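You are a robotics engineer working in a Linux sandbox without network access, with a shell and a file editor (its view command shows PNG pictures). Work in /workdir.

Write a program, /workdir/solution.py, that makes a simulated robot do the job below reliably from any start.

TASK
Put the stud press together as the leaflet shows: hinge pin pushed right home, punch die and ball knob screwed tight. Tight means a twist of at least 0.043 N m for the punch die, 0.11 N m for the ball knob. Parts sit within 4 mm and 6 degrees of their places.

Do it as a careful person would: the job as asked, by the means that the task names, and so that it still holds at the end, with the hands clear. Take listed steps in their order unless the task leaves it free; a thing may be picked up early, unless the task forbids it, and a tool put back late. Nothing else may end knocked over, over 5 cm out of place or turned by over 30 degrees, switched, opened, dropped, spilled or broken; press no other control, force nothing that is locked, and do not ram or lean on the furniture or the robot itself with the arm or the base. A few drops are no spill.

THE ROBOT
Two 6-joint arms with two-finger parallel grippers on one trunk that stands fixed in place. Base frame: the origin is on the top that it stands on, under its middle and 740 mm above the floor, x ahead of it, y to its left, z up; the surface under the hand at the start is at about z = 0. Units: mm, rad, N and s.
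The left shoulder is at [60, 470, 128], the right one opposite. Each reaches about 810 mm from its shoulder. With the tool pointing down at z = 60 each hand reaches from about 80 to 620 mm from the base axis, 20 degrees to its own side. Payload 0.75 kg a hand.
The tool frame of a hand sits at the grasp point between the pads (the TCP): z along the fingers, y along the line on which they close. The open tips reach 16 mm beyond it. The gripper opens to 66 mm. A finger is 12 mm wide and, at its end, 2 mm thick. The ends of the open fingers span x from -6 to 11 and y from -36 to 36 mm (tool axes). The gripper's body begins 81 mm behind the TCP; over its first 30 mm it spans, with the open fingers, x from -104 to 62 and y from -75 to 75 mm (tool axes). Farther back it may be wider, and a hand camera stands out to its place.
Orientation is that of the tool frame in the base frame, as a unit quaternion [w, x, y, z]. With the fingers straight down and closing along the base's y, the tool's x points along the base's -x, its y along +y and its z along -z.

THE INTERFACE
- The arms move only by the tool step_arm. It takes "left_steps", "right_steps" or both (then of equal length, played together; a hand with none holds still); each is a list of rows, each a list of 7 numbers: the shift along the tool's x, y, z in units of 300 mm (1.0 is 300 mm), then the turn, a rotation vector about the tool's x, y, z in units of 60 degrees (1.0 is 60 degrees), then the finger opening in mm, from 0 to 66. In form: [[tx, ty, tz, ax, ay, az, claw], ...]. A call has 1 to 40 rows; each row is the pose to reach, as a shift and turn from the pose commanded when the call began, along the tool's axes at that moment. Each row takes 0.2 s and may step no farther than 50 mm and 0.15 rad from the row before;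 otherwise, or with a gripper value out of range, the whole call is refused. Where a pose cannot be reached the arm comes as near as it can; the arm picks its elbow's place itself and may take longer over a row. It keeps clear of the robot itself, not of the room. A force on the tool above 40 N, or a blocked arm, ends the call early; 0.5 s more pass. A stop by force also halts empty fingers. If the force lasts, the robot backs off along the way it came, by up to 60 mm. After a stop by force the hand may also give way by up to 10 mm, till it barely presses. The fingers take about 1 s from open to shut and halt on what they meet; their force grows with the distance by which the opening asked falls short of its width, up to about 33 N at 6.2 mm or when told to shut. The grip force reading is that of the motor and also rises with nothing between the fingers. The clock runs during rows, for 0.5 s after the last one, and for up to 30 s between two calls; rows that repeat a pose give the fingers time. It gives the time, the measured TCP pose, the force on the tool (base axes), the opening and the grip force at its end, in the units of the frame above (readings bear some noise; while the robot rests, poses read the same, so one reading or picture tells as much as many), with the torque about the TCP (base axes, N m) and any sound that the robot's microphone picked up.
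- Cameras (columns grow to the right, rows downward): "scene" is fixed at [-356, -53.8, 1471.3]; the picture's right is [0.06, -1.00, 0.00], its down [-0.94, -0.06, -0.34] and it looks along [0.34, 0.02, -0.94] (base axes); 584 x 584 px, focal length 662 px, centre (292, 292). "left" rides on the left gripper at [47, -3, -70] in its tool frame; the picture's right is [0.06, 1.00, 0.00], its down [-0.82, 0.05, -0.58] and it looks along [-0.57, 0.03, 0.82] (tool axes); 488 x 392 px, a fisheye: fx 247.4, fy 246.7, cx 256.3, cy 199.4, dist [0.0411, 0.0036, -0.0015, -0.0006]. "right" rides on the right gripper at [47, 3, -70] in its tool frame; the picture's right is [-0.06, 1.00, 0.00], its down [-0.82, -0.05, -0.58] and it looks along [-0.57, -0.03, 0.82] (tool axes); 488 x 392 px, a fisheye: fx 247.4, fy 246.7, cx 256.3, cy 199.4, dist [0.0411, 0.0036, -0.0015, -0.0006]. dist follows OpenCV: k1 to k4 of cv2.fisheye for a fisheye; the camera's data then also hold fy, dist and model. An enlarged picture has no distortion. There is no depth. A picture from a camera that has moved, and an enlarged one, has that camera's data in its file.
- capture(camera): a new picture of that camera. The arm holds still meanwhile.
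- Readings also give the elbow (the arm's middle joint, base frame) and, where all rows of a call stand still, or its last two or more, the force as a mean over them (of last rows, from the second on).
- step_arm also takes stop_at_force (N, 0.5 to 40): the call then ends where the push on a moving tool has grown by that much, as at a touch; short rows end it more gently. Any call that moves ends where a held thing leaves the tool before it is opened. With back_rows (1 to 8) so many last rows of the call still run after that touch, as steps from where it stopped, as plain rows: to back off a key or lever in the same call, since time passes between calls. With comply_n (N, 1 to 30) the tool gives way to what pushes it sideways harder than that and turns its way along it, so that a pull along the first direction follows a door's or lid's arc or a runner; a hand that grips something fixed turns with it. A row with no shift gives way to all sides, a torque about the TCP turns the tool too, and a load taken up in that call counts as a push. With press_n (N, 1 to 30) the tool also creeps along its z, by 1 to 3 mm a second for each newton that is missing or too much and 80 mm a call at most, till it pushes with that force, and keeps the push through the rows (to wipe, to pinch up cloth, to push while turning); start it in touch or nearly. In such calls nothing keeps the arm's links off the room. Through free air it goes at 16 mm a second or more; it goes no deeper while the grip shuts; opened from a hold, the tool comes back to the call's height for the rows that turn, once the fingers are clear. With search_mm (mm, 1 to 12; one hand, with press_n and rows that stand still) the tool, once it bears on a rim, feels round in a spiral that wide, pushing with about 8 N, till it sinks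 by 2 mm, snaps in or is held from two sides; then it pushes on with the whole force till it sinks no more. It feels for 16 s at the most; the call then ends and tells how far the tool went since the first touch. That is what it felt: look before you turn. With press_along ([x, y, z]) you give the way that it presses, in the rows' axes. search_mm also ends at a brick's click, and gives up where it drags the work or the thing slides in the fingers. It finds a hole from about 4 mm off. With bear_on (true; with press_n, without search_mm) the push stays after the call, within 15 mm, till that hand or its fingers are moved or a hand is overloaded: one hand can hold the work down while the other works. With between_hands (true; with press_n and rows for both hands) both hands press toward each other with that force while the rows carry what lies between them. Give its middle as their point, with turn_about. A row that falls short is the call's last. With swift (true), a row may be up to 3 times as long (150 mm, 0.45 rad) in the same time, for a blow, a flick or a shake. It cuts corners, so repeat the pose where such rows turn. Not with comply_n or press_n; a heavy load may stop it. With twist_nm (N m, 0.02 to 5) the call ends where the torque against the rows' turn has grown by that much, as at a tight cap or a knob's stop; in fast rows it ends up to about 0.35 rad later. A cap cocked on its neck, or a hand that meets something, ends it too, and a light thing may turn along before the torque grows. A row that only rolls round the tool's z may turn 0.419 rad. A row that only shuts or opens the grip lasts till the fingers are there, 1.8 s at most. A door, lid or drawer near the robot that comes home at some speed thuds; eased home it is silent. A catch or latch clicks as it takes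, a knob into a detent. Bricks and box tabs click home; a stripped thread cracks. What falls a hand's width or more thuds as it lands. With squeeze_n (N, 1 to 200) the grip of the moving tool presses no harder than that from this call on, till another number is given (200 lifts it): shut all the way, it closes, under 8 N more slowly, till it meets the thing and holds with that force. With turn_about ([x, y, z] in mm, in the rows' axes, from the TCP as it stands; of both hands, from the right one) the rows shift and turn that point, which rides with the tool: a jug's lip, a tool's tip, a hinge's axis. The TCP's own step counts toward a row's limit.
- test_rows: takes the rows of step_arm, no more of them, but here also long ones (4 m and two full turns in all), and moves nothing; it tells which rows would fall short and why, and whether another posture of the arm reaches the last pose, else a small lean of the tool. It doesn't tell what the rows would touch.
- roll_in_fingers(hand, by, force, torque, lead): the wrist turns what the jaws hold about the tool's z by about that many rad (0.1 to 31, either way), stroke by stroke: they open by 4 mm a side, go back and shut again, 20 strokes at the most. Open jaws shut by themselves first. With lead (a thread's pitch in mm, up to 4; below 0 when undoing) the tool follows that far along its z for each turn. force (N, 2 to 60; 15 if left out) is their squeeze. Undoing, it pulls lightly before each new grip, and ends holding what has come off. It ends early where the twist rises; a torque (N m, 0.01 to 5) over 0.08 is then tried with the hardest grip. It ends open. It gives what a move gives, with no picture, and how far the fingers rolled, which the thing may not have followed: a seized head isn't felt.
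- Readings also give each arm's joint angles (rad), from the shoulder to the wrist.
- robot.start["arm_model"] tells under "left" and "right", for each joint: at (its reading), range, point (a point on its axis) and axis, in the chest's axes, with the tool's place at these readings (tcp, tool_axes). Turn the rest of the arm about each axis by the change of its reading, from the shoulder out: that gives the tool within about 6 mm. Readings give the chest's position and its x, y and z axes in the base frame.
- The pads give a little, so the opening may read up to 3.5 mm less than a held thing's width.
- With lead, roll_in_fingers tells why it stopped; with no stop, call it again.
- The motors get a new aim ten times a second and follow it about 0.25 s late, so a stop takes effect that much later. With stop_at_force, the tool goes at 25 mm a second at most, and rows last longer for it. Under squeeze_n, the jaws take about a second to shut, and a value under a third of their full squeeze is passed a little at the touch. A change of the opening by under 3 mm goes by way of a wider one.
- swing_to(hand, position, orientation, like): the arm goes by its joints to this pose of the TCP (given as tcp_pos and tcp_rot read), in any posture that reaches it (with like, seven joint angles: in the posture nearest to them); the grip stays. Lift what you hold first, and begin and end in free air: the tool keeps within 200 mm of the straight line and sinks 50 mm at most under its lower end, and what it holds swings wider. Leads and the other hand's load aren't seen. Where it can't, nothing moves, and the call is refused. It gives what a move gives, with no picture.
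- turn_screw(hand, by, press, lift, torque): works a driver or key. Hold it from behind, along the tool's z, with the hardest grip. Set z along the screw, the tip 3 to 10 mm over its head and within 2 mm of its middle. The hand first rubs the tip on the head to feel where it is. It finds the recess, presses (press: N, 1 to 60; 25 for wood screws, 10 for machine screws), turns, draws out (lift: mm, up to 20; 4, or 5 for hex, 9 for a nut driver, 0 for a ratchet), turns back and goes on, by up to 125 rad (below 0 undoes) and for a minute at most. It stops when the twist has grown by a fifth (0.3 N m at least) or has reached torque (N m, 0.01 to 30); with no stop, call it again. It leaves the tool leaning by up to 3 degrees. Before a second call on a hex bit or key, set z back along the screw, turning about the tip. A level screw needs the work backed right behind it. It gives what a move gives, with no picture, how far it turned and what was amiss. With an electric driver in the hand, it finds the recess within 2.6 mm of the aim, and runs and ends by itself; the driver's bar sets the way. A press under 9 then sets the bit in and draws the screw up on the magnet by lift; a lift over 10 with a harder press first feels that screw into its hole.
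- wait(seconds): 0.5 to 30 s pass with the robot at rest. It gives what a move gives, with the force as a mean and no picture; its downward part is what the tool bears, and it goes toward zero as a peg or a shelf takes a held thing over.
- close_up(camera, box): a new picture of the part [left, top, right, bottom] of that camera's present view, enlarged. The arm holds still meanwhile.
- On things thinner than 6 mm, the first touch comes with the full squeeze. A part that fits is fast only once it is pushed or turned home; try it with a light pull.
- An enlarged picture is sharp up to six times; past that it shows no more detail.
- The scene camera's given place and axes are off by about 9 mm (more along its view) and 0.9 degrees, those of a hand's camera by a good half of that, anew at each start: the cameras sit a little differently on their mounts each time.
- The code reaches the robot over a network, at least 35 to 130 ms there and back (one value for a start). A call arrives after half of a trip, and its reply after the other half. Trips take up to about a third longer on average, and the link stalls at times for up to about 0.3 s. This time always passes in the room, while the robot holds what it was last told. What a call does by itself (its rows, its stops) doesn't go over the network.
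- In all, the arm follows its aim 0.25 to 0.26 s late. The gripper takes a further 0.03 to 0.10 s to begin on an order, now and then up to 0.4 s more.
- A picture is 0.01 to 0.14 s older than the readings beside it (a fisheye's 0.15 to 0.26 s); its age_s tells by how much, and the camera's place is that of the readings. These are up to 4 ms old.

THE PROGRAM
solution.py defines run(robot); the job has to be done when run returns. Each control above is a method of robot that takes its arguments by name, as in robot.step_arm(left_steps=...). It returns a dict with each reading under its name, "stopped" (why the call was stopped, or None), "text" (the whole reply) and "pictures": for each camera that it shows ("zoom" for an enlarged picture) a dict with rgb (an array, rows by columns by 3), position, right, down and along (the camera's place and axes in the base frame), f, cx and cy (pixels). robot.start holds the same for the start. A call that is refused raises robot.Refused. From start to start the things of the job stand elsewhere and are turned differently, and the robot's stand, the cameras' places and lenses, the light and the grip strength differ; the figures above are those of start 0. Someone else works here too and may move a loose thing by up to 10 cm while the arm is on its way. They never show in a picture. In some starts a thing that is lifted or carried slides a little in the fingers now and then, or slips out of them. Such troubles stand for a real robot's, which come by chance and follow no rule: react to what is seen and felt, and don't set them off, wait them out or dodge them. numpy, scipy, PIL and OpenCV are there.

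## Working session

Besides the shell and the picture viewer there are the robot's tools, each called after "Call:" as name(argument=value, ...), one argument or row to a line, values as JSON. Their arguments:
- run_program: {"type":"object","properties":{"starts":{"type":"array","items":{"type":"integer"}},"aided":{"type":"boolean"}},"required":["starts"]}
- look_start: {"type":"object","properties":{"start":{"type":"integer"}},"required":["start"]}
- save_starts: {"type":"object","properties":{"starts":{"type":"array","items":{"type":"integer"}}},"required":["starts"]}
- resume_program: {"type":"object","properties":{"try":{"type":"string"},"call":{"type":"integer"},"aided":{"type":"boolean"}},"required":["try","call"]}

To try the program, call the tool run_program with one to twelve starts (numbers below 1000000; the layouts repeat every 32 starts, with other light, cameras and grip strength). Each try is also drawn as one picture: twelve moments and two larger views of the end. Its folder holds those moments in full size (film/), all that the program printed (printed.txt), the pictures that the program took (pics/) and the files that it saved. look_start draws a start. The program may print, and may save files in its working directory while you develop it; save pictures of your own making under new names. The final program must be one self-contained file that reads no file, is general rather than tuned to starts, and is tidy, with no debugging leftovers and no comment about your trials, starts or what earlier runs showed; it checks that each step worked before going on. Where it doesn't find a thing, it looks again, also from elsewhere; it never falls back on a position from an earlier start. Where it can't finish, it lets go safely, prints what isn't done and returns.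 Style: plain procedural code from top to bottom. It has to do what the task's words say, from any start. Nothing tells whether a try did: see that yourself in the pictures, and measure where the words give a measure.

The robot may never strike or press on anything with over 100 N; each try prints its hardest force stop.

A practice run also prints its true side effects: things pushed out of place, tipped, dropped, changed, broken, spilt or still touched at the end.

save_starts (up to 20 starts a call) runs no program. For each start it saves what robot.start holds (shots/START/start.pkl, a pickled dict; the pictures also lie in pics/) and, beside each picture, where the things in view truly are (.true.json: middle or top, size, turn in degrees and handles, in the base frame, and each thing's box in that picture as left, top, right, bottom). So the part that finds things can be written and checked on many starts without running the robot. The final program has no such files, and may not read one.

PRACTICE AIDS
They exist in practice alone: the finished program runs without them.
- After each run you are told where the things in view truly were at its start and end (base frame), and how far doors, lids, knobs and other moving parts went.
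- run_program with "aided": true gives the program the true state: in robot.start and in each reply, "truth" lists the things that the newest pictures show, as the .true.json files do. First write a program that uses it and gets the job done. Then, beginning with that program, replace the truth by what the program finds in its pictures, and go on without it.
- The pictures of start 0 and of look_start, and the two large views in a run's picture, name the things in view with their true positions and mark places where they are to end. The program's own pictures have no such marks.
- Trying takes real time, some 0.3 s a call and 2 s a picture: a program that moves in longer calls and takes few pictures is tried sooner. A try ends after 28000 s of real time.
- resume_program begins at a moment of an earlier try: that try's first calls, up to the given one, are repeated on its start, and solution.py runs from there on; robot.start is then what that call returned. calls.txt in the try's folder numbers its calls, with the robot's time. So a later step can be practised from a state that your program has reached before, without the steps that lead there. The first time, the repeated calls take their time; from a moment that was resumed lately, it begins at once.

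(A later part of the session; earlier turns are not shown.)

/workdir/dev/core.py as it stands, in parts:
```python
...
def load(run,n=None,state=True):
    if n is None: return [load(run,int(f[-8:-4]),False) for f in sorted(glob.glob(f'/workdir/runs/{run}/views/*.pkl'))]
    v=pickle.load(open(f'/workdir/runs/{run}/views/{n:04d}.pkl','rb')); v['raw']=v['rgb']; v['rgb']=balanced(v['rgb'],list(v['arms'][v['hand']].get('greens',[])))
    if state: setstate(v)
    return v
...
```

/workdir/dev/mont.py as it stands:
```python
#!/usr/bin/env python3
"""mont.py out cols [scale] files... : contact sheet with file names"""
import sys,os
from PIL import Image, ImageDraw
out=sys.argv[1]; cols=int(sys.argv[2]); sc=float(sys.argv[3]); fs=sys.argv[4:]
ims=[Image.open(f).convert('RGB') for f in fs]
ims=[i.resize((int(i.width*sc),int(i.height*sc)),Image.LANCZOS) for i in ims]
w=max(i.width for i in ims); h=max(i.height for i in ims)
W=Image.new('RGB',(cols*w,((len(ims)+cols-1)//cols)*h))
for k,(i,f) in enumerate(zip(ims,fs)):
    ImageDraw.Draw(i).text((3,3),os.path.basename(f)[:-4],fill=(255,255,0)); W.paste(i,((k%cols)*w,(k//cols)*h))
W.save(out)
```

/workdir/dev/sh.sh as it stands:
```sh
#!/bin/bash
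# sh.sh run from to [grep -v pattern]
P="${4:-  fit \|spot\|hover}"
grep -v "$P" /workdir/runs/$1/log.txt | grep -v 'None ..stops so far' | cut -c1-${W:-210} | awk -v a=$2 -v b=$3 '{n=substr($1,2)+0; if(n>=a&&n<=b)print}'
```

```bash
cd /workdir; for s in 1 2 4 6 7 8 9 10 11 12 13 15; do echo "== $s"; grep -A14 ">> put_down" runs/047_start$s/log.txt | grep "fit punch\|look_closely \['punch\|gauge punch" | head -6 | cut -c1-200; done 2>&1 | sed -e 's/  */ /g' | cut -c1-175
```

```text
== 1
[286 625s] fit punch [286] 0.9 moved [-0.4, -0.1, 2.1, -0.5, 0.3, -0.0]
[286 625s] gauge punch aside 0.8 gap -127.4 tilt 0.9 lag [0.4 0.1 0.4] fingers 13.8
[295 638s] fit punch [293, 295] 0.72 moved [-0.4, -0.0, -1.4, 0.1, -0.2, 7.2]
[295 638s] look_closely ['punch', True, [[230.0, -33.3, 203.2], 'z', [-0.02, -0.02, -1.0], 'aside 3.4 gap -118.1 tilt 1.5', 'TRUE [233.0, -29.0, 203.0] in frame [3.4, -1.6, 20
[297 645s] fit punch [297] 0.7 moved [1.3, -2.6, -0.6, 0.1, -0.1, -0.1]
== 2
[152 375s] fit punch [150, 152] 0.73 moved [0.1, -0.9, -0.7, 0.1, -0.0, 1.2]
[152 375s] look_closely ['punch', True, [[102.2, 24.3, 14.0], 'z', [-0.0, 0.0, -1.0], '', 'TRUE [92.0, 27.0, 15.0] in frame [-142.6, -3.0, 15.0] yaw 168.0 tilt 0']]
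[154 384s] fit punch [154] 0.65 moved [0.4, 0.9, -1.6, 0.1, -0.0, -0.0]
[172 417s] fit punch [170, 172] 0.61 moved [-1.7, -0.0, -3.0, 2.6, 5.5, 0.5]
[172 417s] look_closely ['punch', True, [[311.8, 353.0, 6.9], 'z', [-0.0, 1.0, 0.05], '', 'TRUE [299.0, 355.0, 7.0] in frame [16.7, 350.6, 7.0] yaw -180.0 tilt 90']]
== 4
[212 457s] fit punch [212] 0.86 moved [-0.8, 0.3, 0.6, 0.5, 0.4, -0.0]
[212 457s] gauge punch aside 0.8 gap -125.5 tilt 1.1 lag [-0.6 0.4 1.3] fingers 13.4
[223 471s] fit punch [221, 223] 0.83 moved [-0.8, 0.5, -2.2, -0.5, -0.2, 1.3]
[223 471s] look_closely ['punch', True, [[195.0, -46.5, 202.8], 'z', [-0.01, 0.0, -1.0], 'aside 2.9 gap -117.7 tilt 0.4', 'TRUE [189.0, -48.0, 203.0] in frame [-2.7, 3.7, 203.
[225 474s] fit punch [225] 0.64 moved [-1.5, -1.2, -0.2, -0.0, -0.1, 0.0]
== 6
[202 491s] fit punch [202] 0.86 moved [-0.9, 0.9, 0.3, 0.6, 0.9, 0.1]
[202 491s] gauge punch aside 1.5 gap -125.6 tilt 0.9 lag [-0. -0.8 0.9] fingers 13.6
[213 505s] fit punch [211, 213] 0.73 moved [0.9, -0.4, -2.5, -0.4, 0.1, 2.6]
[213 505s] look_closely ['punch', True, [[216.1, -35.1, 203.4], 'z', [-0.01, 0.01, -1.0], 'aside 1.3 gap -118.3 tilt 0.7', 'TRUE [218.0, -34.0, 203.0] in frame [-0.3, 0.5, 203
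[215 514s] fit punch [215] 0.74 moved [-3.7, -1.8, -0.8, -0.0, -0.2, -0.3]
== 7
[239 504s] fit punch [239] 0.47 moved [-0.5, -1.2, -4.9, -8.7, 1.6, -0.1]
[239 504s] fit punch [239] 0.54 moved [-0.7, -1.0, -5.5, 22.0, -4.0, 0.4]
[239 504s] gauge punch aside 2.5 gap -122.7 tilt 9.2 lag [-0.9 0.6 -2.1] fingers 13.6
[250 519s] fit punch [248, 250] 0.41 moved [1.3, 1.0, 1.5, 0.2, -0.0, 0.4]
[250 519s] look_closely ['punch', False, [[195.1, -18.7, 199.1], 'z', [-0.02, -0.15, -0.99], 'aside 3.4 gap -113.8 tilt 8.6', 'TRUE [190.0, -13.0, 203.0] in frame [-3.6, -1.0,
[254 525s] fit punch [252, 254] 0.33 moved [-1.2, 2.0, 0.7, 0.0, -0.0, 0.1]
== 8
[252 540s] fit punch [252] 0.76 moved [0.3, 0.3, 2.8, 7.7, -4.4, 0.0]
[252 540s] gauge punch aside 0.9 gap -128.6 tilt 8.3 lag [ 0.6 -0. 0.6] fingers 13.7
[262 554s] fit punch [260, 262] 0.39 moved [-0.4, -1.1, -2.7, -0.1, -0.0, -0.7]
[262 554s] look_closely ['punch', False, [[203.7, -22.5, 206.0], 'z', [0.07, 0.11, -0.99], 'aside 1.7 gap -120.7 tilt 7.6', 'TRUE [201.0, -24.0, 203.0] in frame [2.6, -0.9, 20
[266 560s] fit punch [264, 266] 0.41 moved [-1.0, -0.8, -2.7, -0.1, 0.1, -2.5]
[266 560s] look_closely ['punch', False, [[203.7, -22.5, 206.0], 'z', [0.07, 0.11, -0.99], 'aside 1.7 gap -120.7 tilt 7.6', 'TRUE [201.0, -24.0, 203.0] in frame [2.6, -0.9, 20
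== 9
[217 463s] fit punch [217] 0.87 moved [-0.5, -0.2, -0.8, -0.2, 0.1, -0.0]
[217 463s] gauge punch aside 2.2 gap -122.8 tilt 0.1 lag [-0.1 0.4 0.3] fingers 13.8
[228 479s] fit punch [226, 228] 0.73 moved [0.2, -0.7, -0.4, 0.1, 0.1, -0.6]
[228 479s] look_closely ['punch', True, [[189.5, -35.1, 203.1], 'z', [-0.0, -0.01, -1.0], 'aside 3.3 gap -118.0 tilt 0.3', 'TRUE [192.0, -35.0, 203.0] in frame [3.3, 1.2, 203.
[231 489s] fit punch [231] 0.65 moved [-0.5, -0.8, -0.6, 0.0, -0.0, 0.0]
[248 530s] fit punch [248] 0.69 moved [-0.4, -0.1, -0.0, 9.4, -11.7, 0.1]
== 10
[355 601s] fit punch [355] 0.78 moved [-1.3, 0.7, -0.3, 0.0, -0.3, -0.1]
[355 601s] gauge punch aside 2.2 gap -126.5 tilt 0.8 lag [-2.2 1.5 -0.9] fingers 13.6
[366 617s] fit punch [364, 366] 0.77 moved [1.5, -2.0, -1.8, -0.1, 0.5, 1.5]
[366 617s] look_closely ['punch', True, [[231.6, -33.1, 203.3], 'z', [0.01, -0.0, -1.0], 'aside 5.3 gap -118.2 tilt 0.5', 'TRUE [229.0, -37.0, 203.0] in frame [1.5, 5.4, 203.0
[368 625s] fit punch [368] 0.68 moved [-2.2, -1.2, -0.2, 0.1, -0.1, 0.2]
== 11
[261 551s] fit punch [261] 0.7 moved [-0.2, -1.6, -1.1, 1.5, 0.5, -0.0]
[261 551s] fit punch [261] 0.7 moved [-0.2, -1.7, -1.2, 1.5, 0.5, 0.0]
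[261 551s] gauge punch aside 2.2 gap -125.3 tilt 1.7 lag [ 0.1 0.8 -0.3] fingers 13.6
[271 568s] fit punch [269, 271] 0.71 moved [-0.7, 1.2, -0.5, -0.2, -0.4, -0.7]
[271 568s] look_closely ['punch', True, [[176.5, 24.6, 201.5], 'z', [-0.02, 0.03, -1.0], 'aside 2.2 gap -116.4 tilt 1.7', 'TRUE [174.0, 22.0, 203.0] in frame [-2.8, -1.6, 203.
[273 575s] fit punch [273] 0.51 moved [-4.1, -1.7, 2.4, -0.1, -0.1, 0.1]
== 12
[220 503s] fit punch [220] 0.78 moved [-1.5, 0.8, -0.1, 0.0, -0.0, -0.0]
[220 503s] gauge punch aside 1.5 gap -125.4 tilt 0.2 lag [-0.7 0.5 0.7] fingers 13.5
[231 519s] fit punch [229, 231] 0.8 moved [0.7, -0.4, 0.0, -0.1, -0.0, 2.2]
[231 519s] look_closely ['punch', True, [[217.9, 3.8, 202.2], 'z', [0.0, 0.0, -1.0], 'aside 1.4 gap -117.0 tilt 0.3', 'TRUE [217.0, 4.0, 203.0] in frame [0.5, -0.4, 203.0] yaw
[233 528s] fit punch [233] 0.54 moved [0.3, -0.6, 0.6, -0.0, 0.0, 0.2]
== 13
[301 597s] fit punch [301] 0.42 moved [1.1, -0.9, -3.3, 3.6, 4.4, 0.0]
[301 597s] fit punch [301] 0.54 moved [1.2, -0.9, -3.5, 12.9, 15.8, -0.0]
[301 597s] gauge punch aside 1.6 gap -123.0 tilt 20.3 lag [ 0.3 -0.8 -0.4] fingers 13.8
[310 611s] fit punch [308, 310] 0.25 moved [2.6, -1.7, -2.3, 0.0, 0.0, 0.2]
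[310 611s] look_closely ['punch', False, [[204.6, -26.7, 205.5], 'z', [-0.27, 0.22, -0.94], 'aside 3.0 gap -119.4 tilt 20.4', 'TRUE [206.0, -29.0, 203.0] in frame [-4.4, -0.9,
[314 620s] fit punch [312, 314] 0.24 moved [2.7, -0.6, -1.9, -0.0, 0.0, 5.7]
== 15
[197 400s] fit punch [197] 0.94 moved [-0.6, -0.0, 1.0, 0.0, 0.1, 0.0]
[197 400s] gauge punch aside 0.5 gap -126.9 tilt 0.5 lag [-0.7 0. 0.3] fingers 13.8
[206 413s] fit punch [204, 206] 0.76 moved [1.1, -0.8, -1.0, 0.2, 0.1, 1.1]
[206 413s] look_closely ['punch', True, [[245.0, -9.3, 202.7], 'z', [-0.0, -0.01, -1.0], 'aside 3.2 gap -117.5 tilt 0.7', 'TRUE [250.0, -9.0, 203.0] in frame [1.7, 2.4, 203.0]
[211 424s] fit punch [211] 0.66 moved [-2.3, -1.6, 0.8, 0.1, 0.1, 0.1]
```

```bash
cd /workdir && cat > dev/tv.py <<'E'
import pickle,sys
for a in sys.argv[2:]:
    r,n=a.split(':'); t=pickle.load(open(f'/workdir/runs/{r}/views/{int(n):04d}.pkl','rb'))['truth'].get(sys.argv[1]); print(a,t['centre'],t['yaw'],t['tilt'])
E
python3 dev/tv.py punch 047_start7:239 047_start8:252 047_start13:301; dev/sh.sh 047_start9 228 250 'spot\|hover' | cut -c1-170; python3 dev/mont.py /tmp/m.png 4 0.6 runs/047_start7/fits/0239_punch.jpg runs/047_start8/fits/0252_punch.jpg runs/047_start13/fits/0301_punch.jpg runs/047_start15/fits/0197_punch.jpg runs/047_start9/fits/0231_punch.jpg runs/047_start9/fits/024[12]_punch.jpg runs/047_start9/fits/0248_punch.jpg
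```

```text
047_start7:239 [193.0, -16.0, 213.0] 13.0 1
047_start8:252 [200.0, -21.0, 211.0] -37.0 0
047_start13:301 [210.0, -31.0, 212.0] -100.0 1
[228 479s]         fit punch [226, 228] 0.73 moved [0.2, -0.7, -0.4, 0.1, 0.1, -0.6]
[228 479s]    look_closely ['punch', True, [[189.5, -35.1, 203.1], 'z', [-0.0, -0.01, -1.0], 'aside 3.3 gap -118.0 tilt 0.3', 'TRUE [192.0, -35.0, 203.0] in frame [3.3, 1
[228 479s]  choose_grasp ['punch', 12.89, [0.0, 29, 'tool z', [-0.8, -0.6, -0.2]]]
[228 479s]  >> take left punch
[231 489s]        fit punch [231] 0.65 moved [-0.5, -0.8, -0.6, 0.0, -0.0, 0.0]
[237 496s]  take [13.8, 16.1]
[238 498s]  >> bring left 16
[242 512s]       fit frame [241] 0.33 moved [0.1, -2.7, -3.6, 0.0, 0.0, 0.0]
[242 512s]       fit frame [242] 0.51 moved [2.1, -1.7, 0.2, -0.1, 0.1, -0.2]
[242 512s]       fit punch [241, 242] 0.32 moved [1.1, 1.7, 1.4, -0.3, 0.1, -0.0]
[242 512s]       fit punch [241, 242] 0.31 moved [0.3, 3.8, 0.2, -7.2, 3.9, -0.1]
[242 512s]  !!! SETBACK the punch cannot be made out in the fingers whole>fit_punch>line_up>gauge>_sb
[242 512s] >> clear_hands
[245 520s]  >> put_down left
[248 530s]        fit frame [248] 1.0 moved [1.0, 1.2, -1.2, 0.2, 0.1, 0.0]
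[248 530s]        fit punch [248] 0.69 moved [-0.4, -0.1, -0.0, 9.4, -11.7, 0.1]
[248 530s]        fit punch [248] 0.5 moved [7.6, 1.5, -7.1, -5.6, 8.0, -0.0]
[248 530s]   gauge punch aside 0.5 gap -126.2 tilt 15.1 lag [-0.2  0.1 -0.1] fingers 13.8
```

View /tmp/m.png

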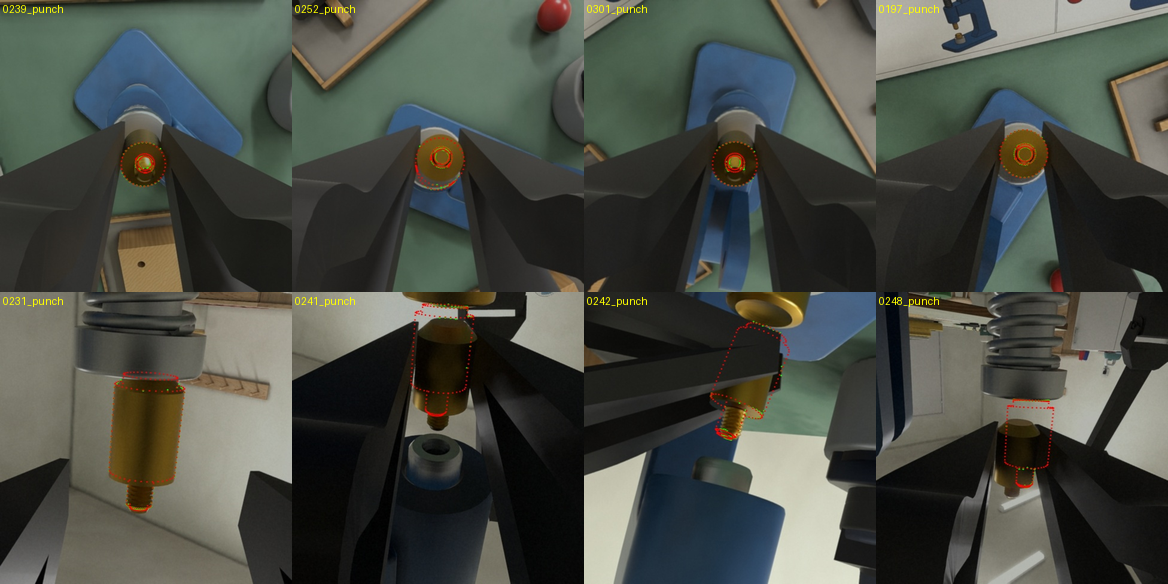

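```bash
cd /workdir && c(){ dev/sh.sh 047_start$1 $2 $3 "$4" | sed -e 's/  */ /g' -e "s/'//g" | cut -c1-165; }; for s in 1 2 10 15; do echo "== $s"; n=$(grep -m1 ">> fit_knob" runs/047_start$s/log.txt | sed 's/^\[\([0-9]*\).*/\1/'); c $s $n $((n+62)) 'spot\|take\|bring\|choose\|roll' | head -24; done
```

```text
== 1
[623 1383s] >> fit_knob
[626 1393s] fit knob [626] 0.89 moved [0.8, 0.4, -0.1, 0.0, -0.0, 0.0]
[637 1419s] fit knob [637] 0.81 moved [-0.5, 0.8, -1.7, -0.0, -0.0, 0.0]
[637 1419s] find_hole [0.13, 0.91, 0.4]
[637 1419s] show_hole 5.56
[639 1430s] >> thread_in right 11.3 8 [[325.5, -144.2, 265.6], 42]
[641 1430s] fit lever [640] 0.9 moved [-1.7, -1.3, 0.6, 0.1, -0.1, -0.1]
[641 1430s] fit lever [641] 0.82 moved [0.0, -1.7, 2.4, 0.3, 0.1, -0.3]
[641 1430s] fit knob [640, 641] 0.86 moved [1.1, 2.8, -2.2, -0.0, 0.0, -0.0]
[641 1430s] gauge knob aside 3.6 gap 38.7 tilt 0.1 lag [-0.9 -0.8 -0.5] fingers 30.1
[645 1434s] hover knob aside 0.2 gap 15.0 tilt 0.1 lag [-0.2 0.3 -0.2] fingers 30.1
[647 1434s] fit lever [646] 0.89 moved [-1.5, -1.4, 0.3, 0.1, -0.0, -0.1]
[647 1434s] fit lever [647] 0.69 moved [0.6, -2.7, 3.2, 0.3, 0.2, -0.1]
[647 1434s] fit knob [646, 647] 0.74 moved [-0.8, -0.1, -0.1, 0.0, 0.0, 0.0]
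[647 1434s] fit knob [646, 647] 0.74 moved [-0.8, -0.1, -0.1, 0.0, 0.0, 0.0]
[647 1434s] gauge knob aside 0.9 gap 14.6 tilt 0.1 lag [-0.2 0.3 -0.2] fingers 30.1
[648 1436s] hover knob aside 0.7 gap 15.1 tilt 0.3 lag [ 0.3 -0.1 -0.5] fingers 30.1
[649 1438s] thread_in knob aside 0.7 gap 7.0 tilt 0.6 lag [-2.9 0.4 -2.4] fingers 30.1
[650 1439s] >> screw_home right 16 0.15 1.25
== 2
[637 1385s] >> fit_knob
[640 1390s] fit knob [640] 0.87 moved [0.3, 0.1, -0.0, -0.0, -0.0, 0.0]
[650 1413s] fit knob [650] 0.63 moved [0.1, -0.6, 1.8, 0.0, 0.0, -0.0]
[650 1413s] find_hole [0.17, 0.94, 0.29]
[650 1413s] show_hole 2.72
[652 1420s] >> thread_in right 11.3 8 [[329.1, -127.2, 265.6], 42]
[654 1420s] fit lever [653] 0.69 moved [-3.5, -2.5, 0.5, -0.0, -0.1, -0.2]
[654 1420s] fit lever [654] 0.28 moved [-5.4, -6.3, -0.0, 0.1, -0.1, -0.2]
[654 1420s] fit knob [653, 654] 0.52 moved [0.2, -1.1, 1.0, 0.0, -0.0, -0.0]
[654 1420s] fit knob [653, 654] 0.5 moved [0.2, -1.1, 1.0, -0.0, -0.0, -0.0]
[654 1420s] gauge knob aside 2.3 gap 42.1 tilt 0.2 lag [-0.4 1.5 -0.9] fingers 29.2
[656 1423s] hover knob aside 0.3 gap 14.9 tilt 0.2 lag [ 0. -0.2 0.1] fingers 29.2
[660 1426s] fit lever [659] 0.76 moved [-2.4, -0.9, 1.6, -0.1, -0.1, -0.1]
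[660 1426s] fit lever [660] 0.2 moved [-6.5, -6.1, 0.1, -0.0, 0.0, 0.1]
[660 1426s] fit knob [659, 660] 0.38 moved [1.4, -1.1, 0.6, -0.0, 0.0, 0.0]
[660 1426s] fit knob [659, 660] 0.34 moved [-0.4, 0.4, -0.6, 0.0, 0.0, 0.0]
[660 1426s] gauge knob aside 1.7 gap 13.0 tilt 0.3 lag [4.3 0.9 2.9] fingers 29.0
[664 1430s] hover knob aside 0.7 gap 15.6 tilt 0.3 lag [-0.1 0.6 -0.6] fingers 29.0
[668 1434s] fit lever [667] 0.8 moved [-3.2, -2.1, -0.2, -0.0, -0.1, -0.2]
[668 1434s] fit lever [668] 0.23 moved [-3.0, -0.9, -1.5, 0.2, -0.1, -0.6]
[668 1434s] fit knob [667, 668] 0.37 moved [-0.2, -0.2, -0.2, 0.0, -0.0, -0.0]
[668 1434s] fit knob [667, 668] 0.4 moved [-0.2, -0.2, -0.2, 0.0, 0.0, -0.0]
[668 1434s] gauge knob aside 2.3 gap 12.9 tilt 0.6 lag [2.9 0.7 1.7] fingers 29.0
[673 1439s] hover knob aside 0.9 gap 14.9 tilt 0.1 lag [-0.7 -0.5 0.2] fingers 29.0
== 10
[721 1368s] >> fit_knob
[721 1368s] >> restage knob
[724 1378s] fit knob [724] 0.95 moved [0.2, -1.4, -0.1, -0.0, 0.0, -0.0]
[734 1390s] > step_arm {} None ["right hand out of reach, approached as far as the arm can: row 2 (row 2: the arm would meet the robots body; short by 6.0 mm and 0.0
[734 1390s] >> put_down right
[741 1413s] >> let_go right
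[744 1417s] >> locate knob
[744 1417s] >> seek right [knob] [391.3, -398.5, 0.0]
[750 1427s] still_there [die tray, True]
[750 1427s] still_there [lever tray, True]
[750 1427s] fit knob [748, 746] 0.95 moved [1.7, -0.1, -0.1, 0.0, -0.0, 0.0]
[754 1436s] fit knob [752, 754] 0.86 moved [-0.1, -0.2, -0.3, 0.0, 0.0, -0.0]
[754 1436s] find_hole None
[754 1436s] find_hole None
[754 1436s] look_closely [knob, True, [[392.0, -397.5, 14.6], z, [0.0, -0.0, 1.0], , TRUE [388.0, -402.0, 16.0] in frame [354.2, -181.0, 16.0] yaw 163.0 tilt 0]]
[757 1442s] fit knob [757] 1.0 moved [0.4, -0.1, 0.0, -0.0, 0.0, -0.0]
[765 1460s] fit knob [765] 0.58 moved [-1.2, 0.2, 0.0, -0.0, -0.0, 0.0]
[765 1460s] find_hole [0.22, 0.93, 0.3]
[765 1460s] show_hole 2.2
[767 1472s] >> thread_in right 11.3 8 [[352.4, -126.0, 265.6], 42]
[769 1472s] fit lever [768] 0.74 moved [0.1, -2.2, 0.2, 0.1, -0.1, -0.1]
[769 1472s] fit lever [769] 0.68 moved [-3.2, 1.0, -0.4, 0.4, 0.4, -0.3]
[769 1472s] fit knob [768, 769] 0.45 moved [2.7, 1.4, -2.4, 0.0, -0.0, 0.0]
[769 1472s] fit knob [768, 769] 0.5 moved [2.7, 1.4, -2.4, 0.0, -0.0, 0.0]
== 15
[468 1048s] >> fit_knob
[468 1048s] >> restage knob
[472 1059s] fit knob [472] 0.76 moved [-0.6, -0.2, 0.0, -0.0, -0.0, -0.0]
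[482 1071s] >> put_down right
[489 1089s] >> let_go right
[492 1094s] >> locate knob
[492 1094s] >> seek right [knob] [360.2, -399.6, 0.0]
[498 1104s] still_there [die tray, True]
[498 1104s] still_there [lever tray, True]
[502 1112s] fit knob [500, 502] 0.84 moved [-0.7, -0.2, -0.3, -0.0, -0.0, -0.0]
[502 1112s] find_hole None
[502 1112s] find_hole None
[502 1112s] look_closely [knob, True, [[361.7, -399.4, 14.9], z, [-0.0, 0.0, 1.0], , TRUE [363.0, -401.0, 16.0] in frame [374.7, -163.6, 16.0] yaw -67.0 tilt 0]]
[505 1121s] fit knob [505] 0.74 moved [-2.9, -0.5, -0.3, -0.0, 0.0, 0.0]
[515 1142s] fit knob [515] 0.68 moved [0.9, -0.3, 0.2, 0.0, 0.0, -0.0]
[515 1142s] find_hole [0.2, 0.94, 0.28]
[515 1142s] show_hole 2.64
[517 1149s] >> thread_in right 11.3 8 [[336.6, -123.0, 265.6], 42]
[519 1149s] fit lever [518] 0.53 moved [-3.3, -3.7, 2.2, -0.0, -0.0, -0.2]
[519 1149s] fit lever [519] 0.4 moved [-1.1, -0.5, 0.6, 0.3, 0.2, -0.1]
[519 1149s] fit knob [518, 519] 0.48 moved [1.5, 2.4, -0.2, -0.0, -0.0, 0.0]
[519 1149s] fit knob [518, 519] 0.52 moved [0.9, 2.3, 0.5, -0.0, -0.0, 0.0]
[519 1149s] gauge knob aside 1.3 gap 42.3 tilt 0.3 lag [-3.3 1.6 -0.7] fingers 29.9
[524 1155s] hover knob aside 1.8 gap 15.8 tilt 0.3 lag [ 0.1 -0.5 -1.7] fingers 29.9
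```

```bash
cd /workdir && r=runs/047_start; python3 dev/mont.py /tmp/m.png 4 0.62 ${r}1/fits/064[67]_lever.jpg ${r}1/fits/064[67]_knob.jpg ${r}2/fits/0659_lever.jpg ${r}2/fits/0660_lever.jpg ${r}2/fits/0659_knob.jpg ${r}2/fits/0660_knob.jpg ${r}10/fits/076[89]_lever.jpg ${r}10/fits/076[89]_knob.jpg ${r}15/fits/051[89]_lever.jpg ${r}15/fits/051[89]_knob.jpg
```

```text
(no output)
```

View /tmp/m.png

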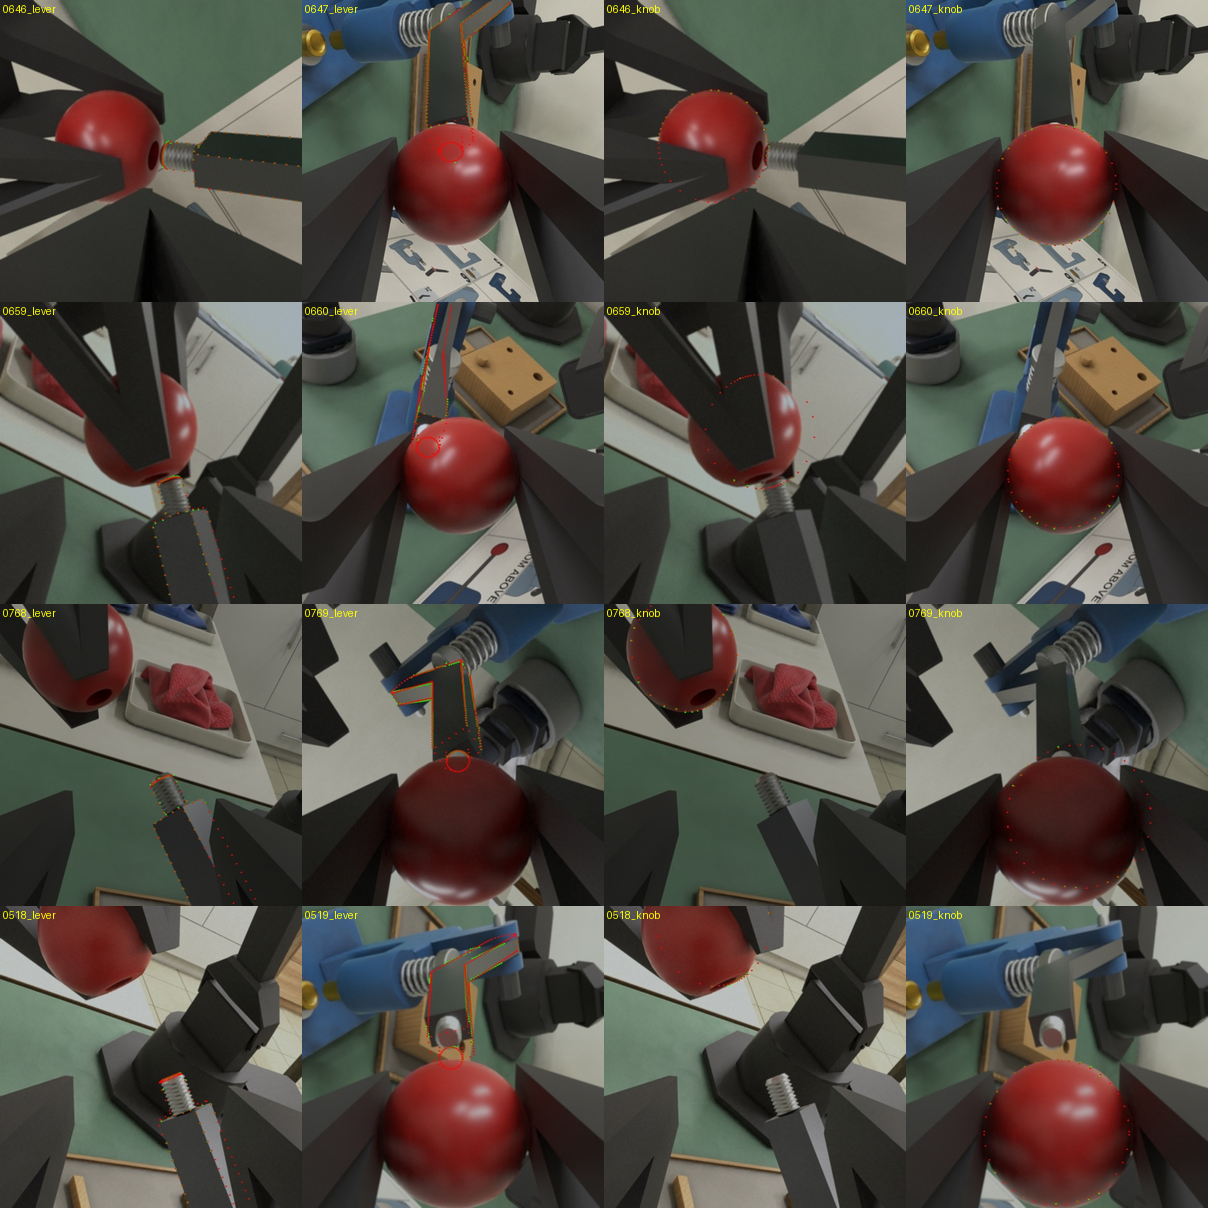

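```bash
cd /workdir && c(){ dev/sh.sh 047_start$1 $2 $3 "$4" | sed -e 's/  */ /g' -e "s/'//g" -e 's/stopped in row/row/' -e 's/(right hand).*//' | cut -c1-150; }; for s in 1 4 8 11 12; do echo "== $s"; n=$(grep -m1 ">> screw_home right 16" runs/047_start$s/log.txt | sed 's/^\[\([0-9]*\).*/\1/'); c $s $((n-1)) $((n+$([ $s = 1 ] && echo 70 || echo 16))) 'spot\|take\|bring\|choose\|  fit \|step_arm\|\-5\.' | grep -v "clear_hands\|search_frame\|>> "| head -16; done; sed -n '/^def roll/,/^def moved/p' src/f_motion.py | head -3
```

```text
== 1
[649 1438s] thread_in knob aside 0.7 gap 7.0 tilt 0.6 lag [-2.9 0.4 -2.4] fingers 30.1
[651 1442s] roll [right, -2.55, q5, -2.6, T, 0.12, gap, 30.1, 17.1, tcp, [157.3, -4.1, 271.5]]
[652 1453s] roll [right, 5.2, q5, 2.59, T, -0.18, gap, 29.8, 15.3, tcp, [155.3, -4.1, 270.4]]
[659 1473s] roll [right, 5.2, q5, 2.62, T, -0.14, gap, 29.1, 16.0, tcp, [154.0, -1.9, 269.8]]
[673 1512s] roll [right, 5.2, q5, 2.59, T, -0.13, gap, 29.1, 14.3, tcp, [152.4, -2.9, 269.9]]
[687 1547s] roll [right, 5.2, q5, 2.6, T, -0.11, gap, 29.4, 16.4, tcp, [150.8, -1.8, 268.9]]
[694 1567s] roll [right, 5.2, q5, 2.61, T, -0.19, gap, 29.1, 13.7, tcp, [148.6, -6.0, 267.0]]
[700 1584s] roll [right, 5.2, q5, 1.85, T, 0.16, gap, 28.5, 14.8, tcp, [147.0, -2.1, 268.8]]
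[703 1589s] roll [right, -4.44, q5, -2.6, T, 0.05, gap, 45.4, 0.2, tcp, [147.0, -2.2, 268.6]]
[715 1608s] inspect [knob, True, [[324.5, -144.2, 266.0], z, [0.56, -0.67, 0.48], aside 1.0 gap 1.7 tilt 0.0, TRUE [329.0, -139.0, 266.0] in frame [14
[715 1608s] CHECKPOINT knob call 715 real 2612 cpu 95
[720 1619s] inspect [pin, True, [[201.4, 15.4, 197.8], z, [0.76, 0.65, 0.02], aside 1.5 gap 0.7 tilt 1.6, TRUE [203.0, 18.0, 199.0] in frame [-52.4, 5
== 4
[526 1216s] thread_in knob aside 0.7 gap 6.4 tilt 0.5 lag [-2.5 -0.3 -2.1] fingers 29.1
[528 1220s] roll [right, -4.88, q5, 0.1, T, -0.04, gap, 0.0, 20.8, tcp, [150.0, -2.1, 275.5]]
[528 1220s] !!! SETBACK there is nothing to turn between the fingers whole>fit_knob>screw_home>_sb
== 8
[737 1899s] thread_in knob aside 0.6 gap 7.4 tilt 0.4 lag [-3.4 -0.1 -2.5] fingers 30.1
[739 1903s] roll [right, -2.57, q5, -2.25, T, -0.08, gap, 0.0, 26.2, tcp, [156.7, -1.7, 268.5]]
[739 1903s] !!! SETBACK there is nothing to turn between the fingers whole>fit_knob>screw_home>_sb
[739 1903s] ABORT too many setbacks
[739 1903s] END [cup, spring, ram, punch, lever, pin] real 2957 cpu 371
[740 1903s] cup TRUE [200.0, -23.0, 35.0] in frame [0.5, 0.3, 35.0] yaw -73.0 tilt 0
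[740 1903s] spring TRUE [200.0, -23.0, 165.0] in frame [0.5, 0.3, 165.0] yaw 97.0 tilt 0
[740 1903s] ram TRUE [200.0, -23.0, 140.0] in frame [0.5, 0.3, 140.0] yaw 126.0 tilt 0
[740 1903s] punch TRUE [200.0, -23.0, 85.0] in frame [0.5, 0.3, 85.0] yaw -166.0 tilt 0
[740 1903s] pin TRUE [170.0, 21.0, 198.0] in frame [-52.5, 5.6, 198.0] yaw 130.0 tilt 90
[740 1903s] knob TRUE [285.0, -143.0, 288.0] in frame [147.0, -11.8, 288.0] yaw 34.0 tilt 55
== 11
[543 1187s] thread_in knob aside 1.3 gap 6.0 tilt 0.5 lag [-2.3 -1.3 -1.3] fingers 29.4
[545 1191s] roll [right, -2.61, q5, -2.59, T, 0.33, gap, 28.2, 13.3, tcp, [152.4, 1.2, 266.0]]
[546 1200s] roll [right, 5.2, q5, 2.58, T, -0.13, gap, 27.6, 13.6, tcp, [151.0, 0.2, 265.0]]
[552 1216s] roll [right, 5.2, q5, 2.61, T, -0.16, gap, 29.8, 12.1, tcp, [155.6, 1.5, 270.0]]
[559 1234s] roll [right, 5.2, q5, 2.58, T, -0.11, gap, 29.1, 13.1, tcp, [153.0, 2.3, 266.4]]
== 12
[630 1410s] thread_in knob aside 0.2 gap 7.1 tilt 0.5 lag [-2.9 0.1 -2.6] fingers 29.4
[632 1414s] roll [right, -2.64, q5, -2.15, T, -0.11, gap, 0.0, 16.3, tcp, [156.2, 0.8, 265.9]]
[632 1414s] !!! SETBACK there is nothing to turn between the fingers whole>fit_knob>screw_home>_sb
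[647 1451s] inspect [knob, True, [[314.7, -108.2, 262.8], z, [0.56, -0.67, 0.48], aside 3.9 gap 1.0 tilt 0.0, TRUE [313.0, -117.0, 269.0] in frame [15
def roll(hand, angle, step=0.4, **options):
    """Turns the wrist alone, by so many rad a row."""
    arm, count = arms[hand], int(abs(angle) / step) + 1grep: warning: stray \ before -
grep: warning: stray \ before -
grep: warning: stray \ before -
grep: warning: stray \ before -
grep: warning: stray \ before -
```

```bash
cd /workdir && ls && wc -l src/*.py && ls runs | tail -20
```

```text
dev
pics
runs
shots
solution.py
src
start0
   111 src/a_math.py
   107 src/b_arm.py
   160 src/c_shape.py
   198 src/d_image.py
   171 src/e_things.py
   278 src/f_motion.py
   245 src/g_sight.py
   327 src/h_search.py
   184 src/i_hold.py
   135 src/j_frame.py
   177 src/k_fetch.py
   405 src/l_steps.py
  2498 total
044_start12
045_start12
046_start0
046_start12
046_start14
046_start3
046_start5
046_start8
047_start1
047_start10
047_start11
047_start12
047_start13
047_start15
047_start2
047_start4
047_start6
047_start7
047_start8
047_start9
```

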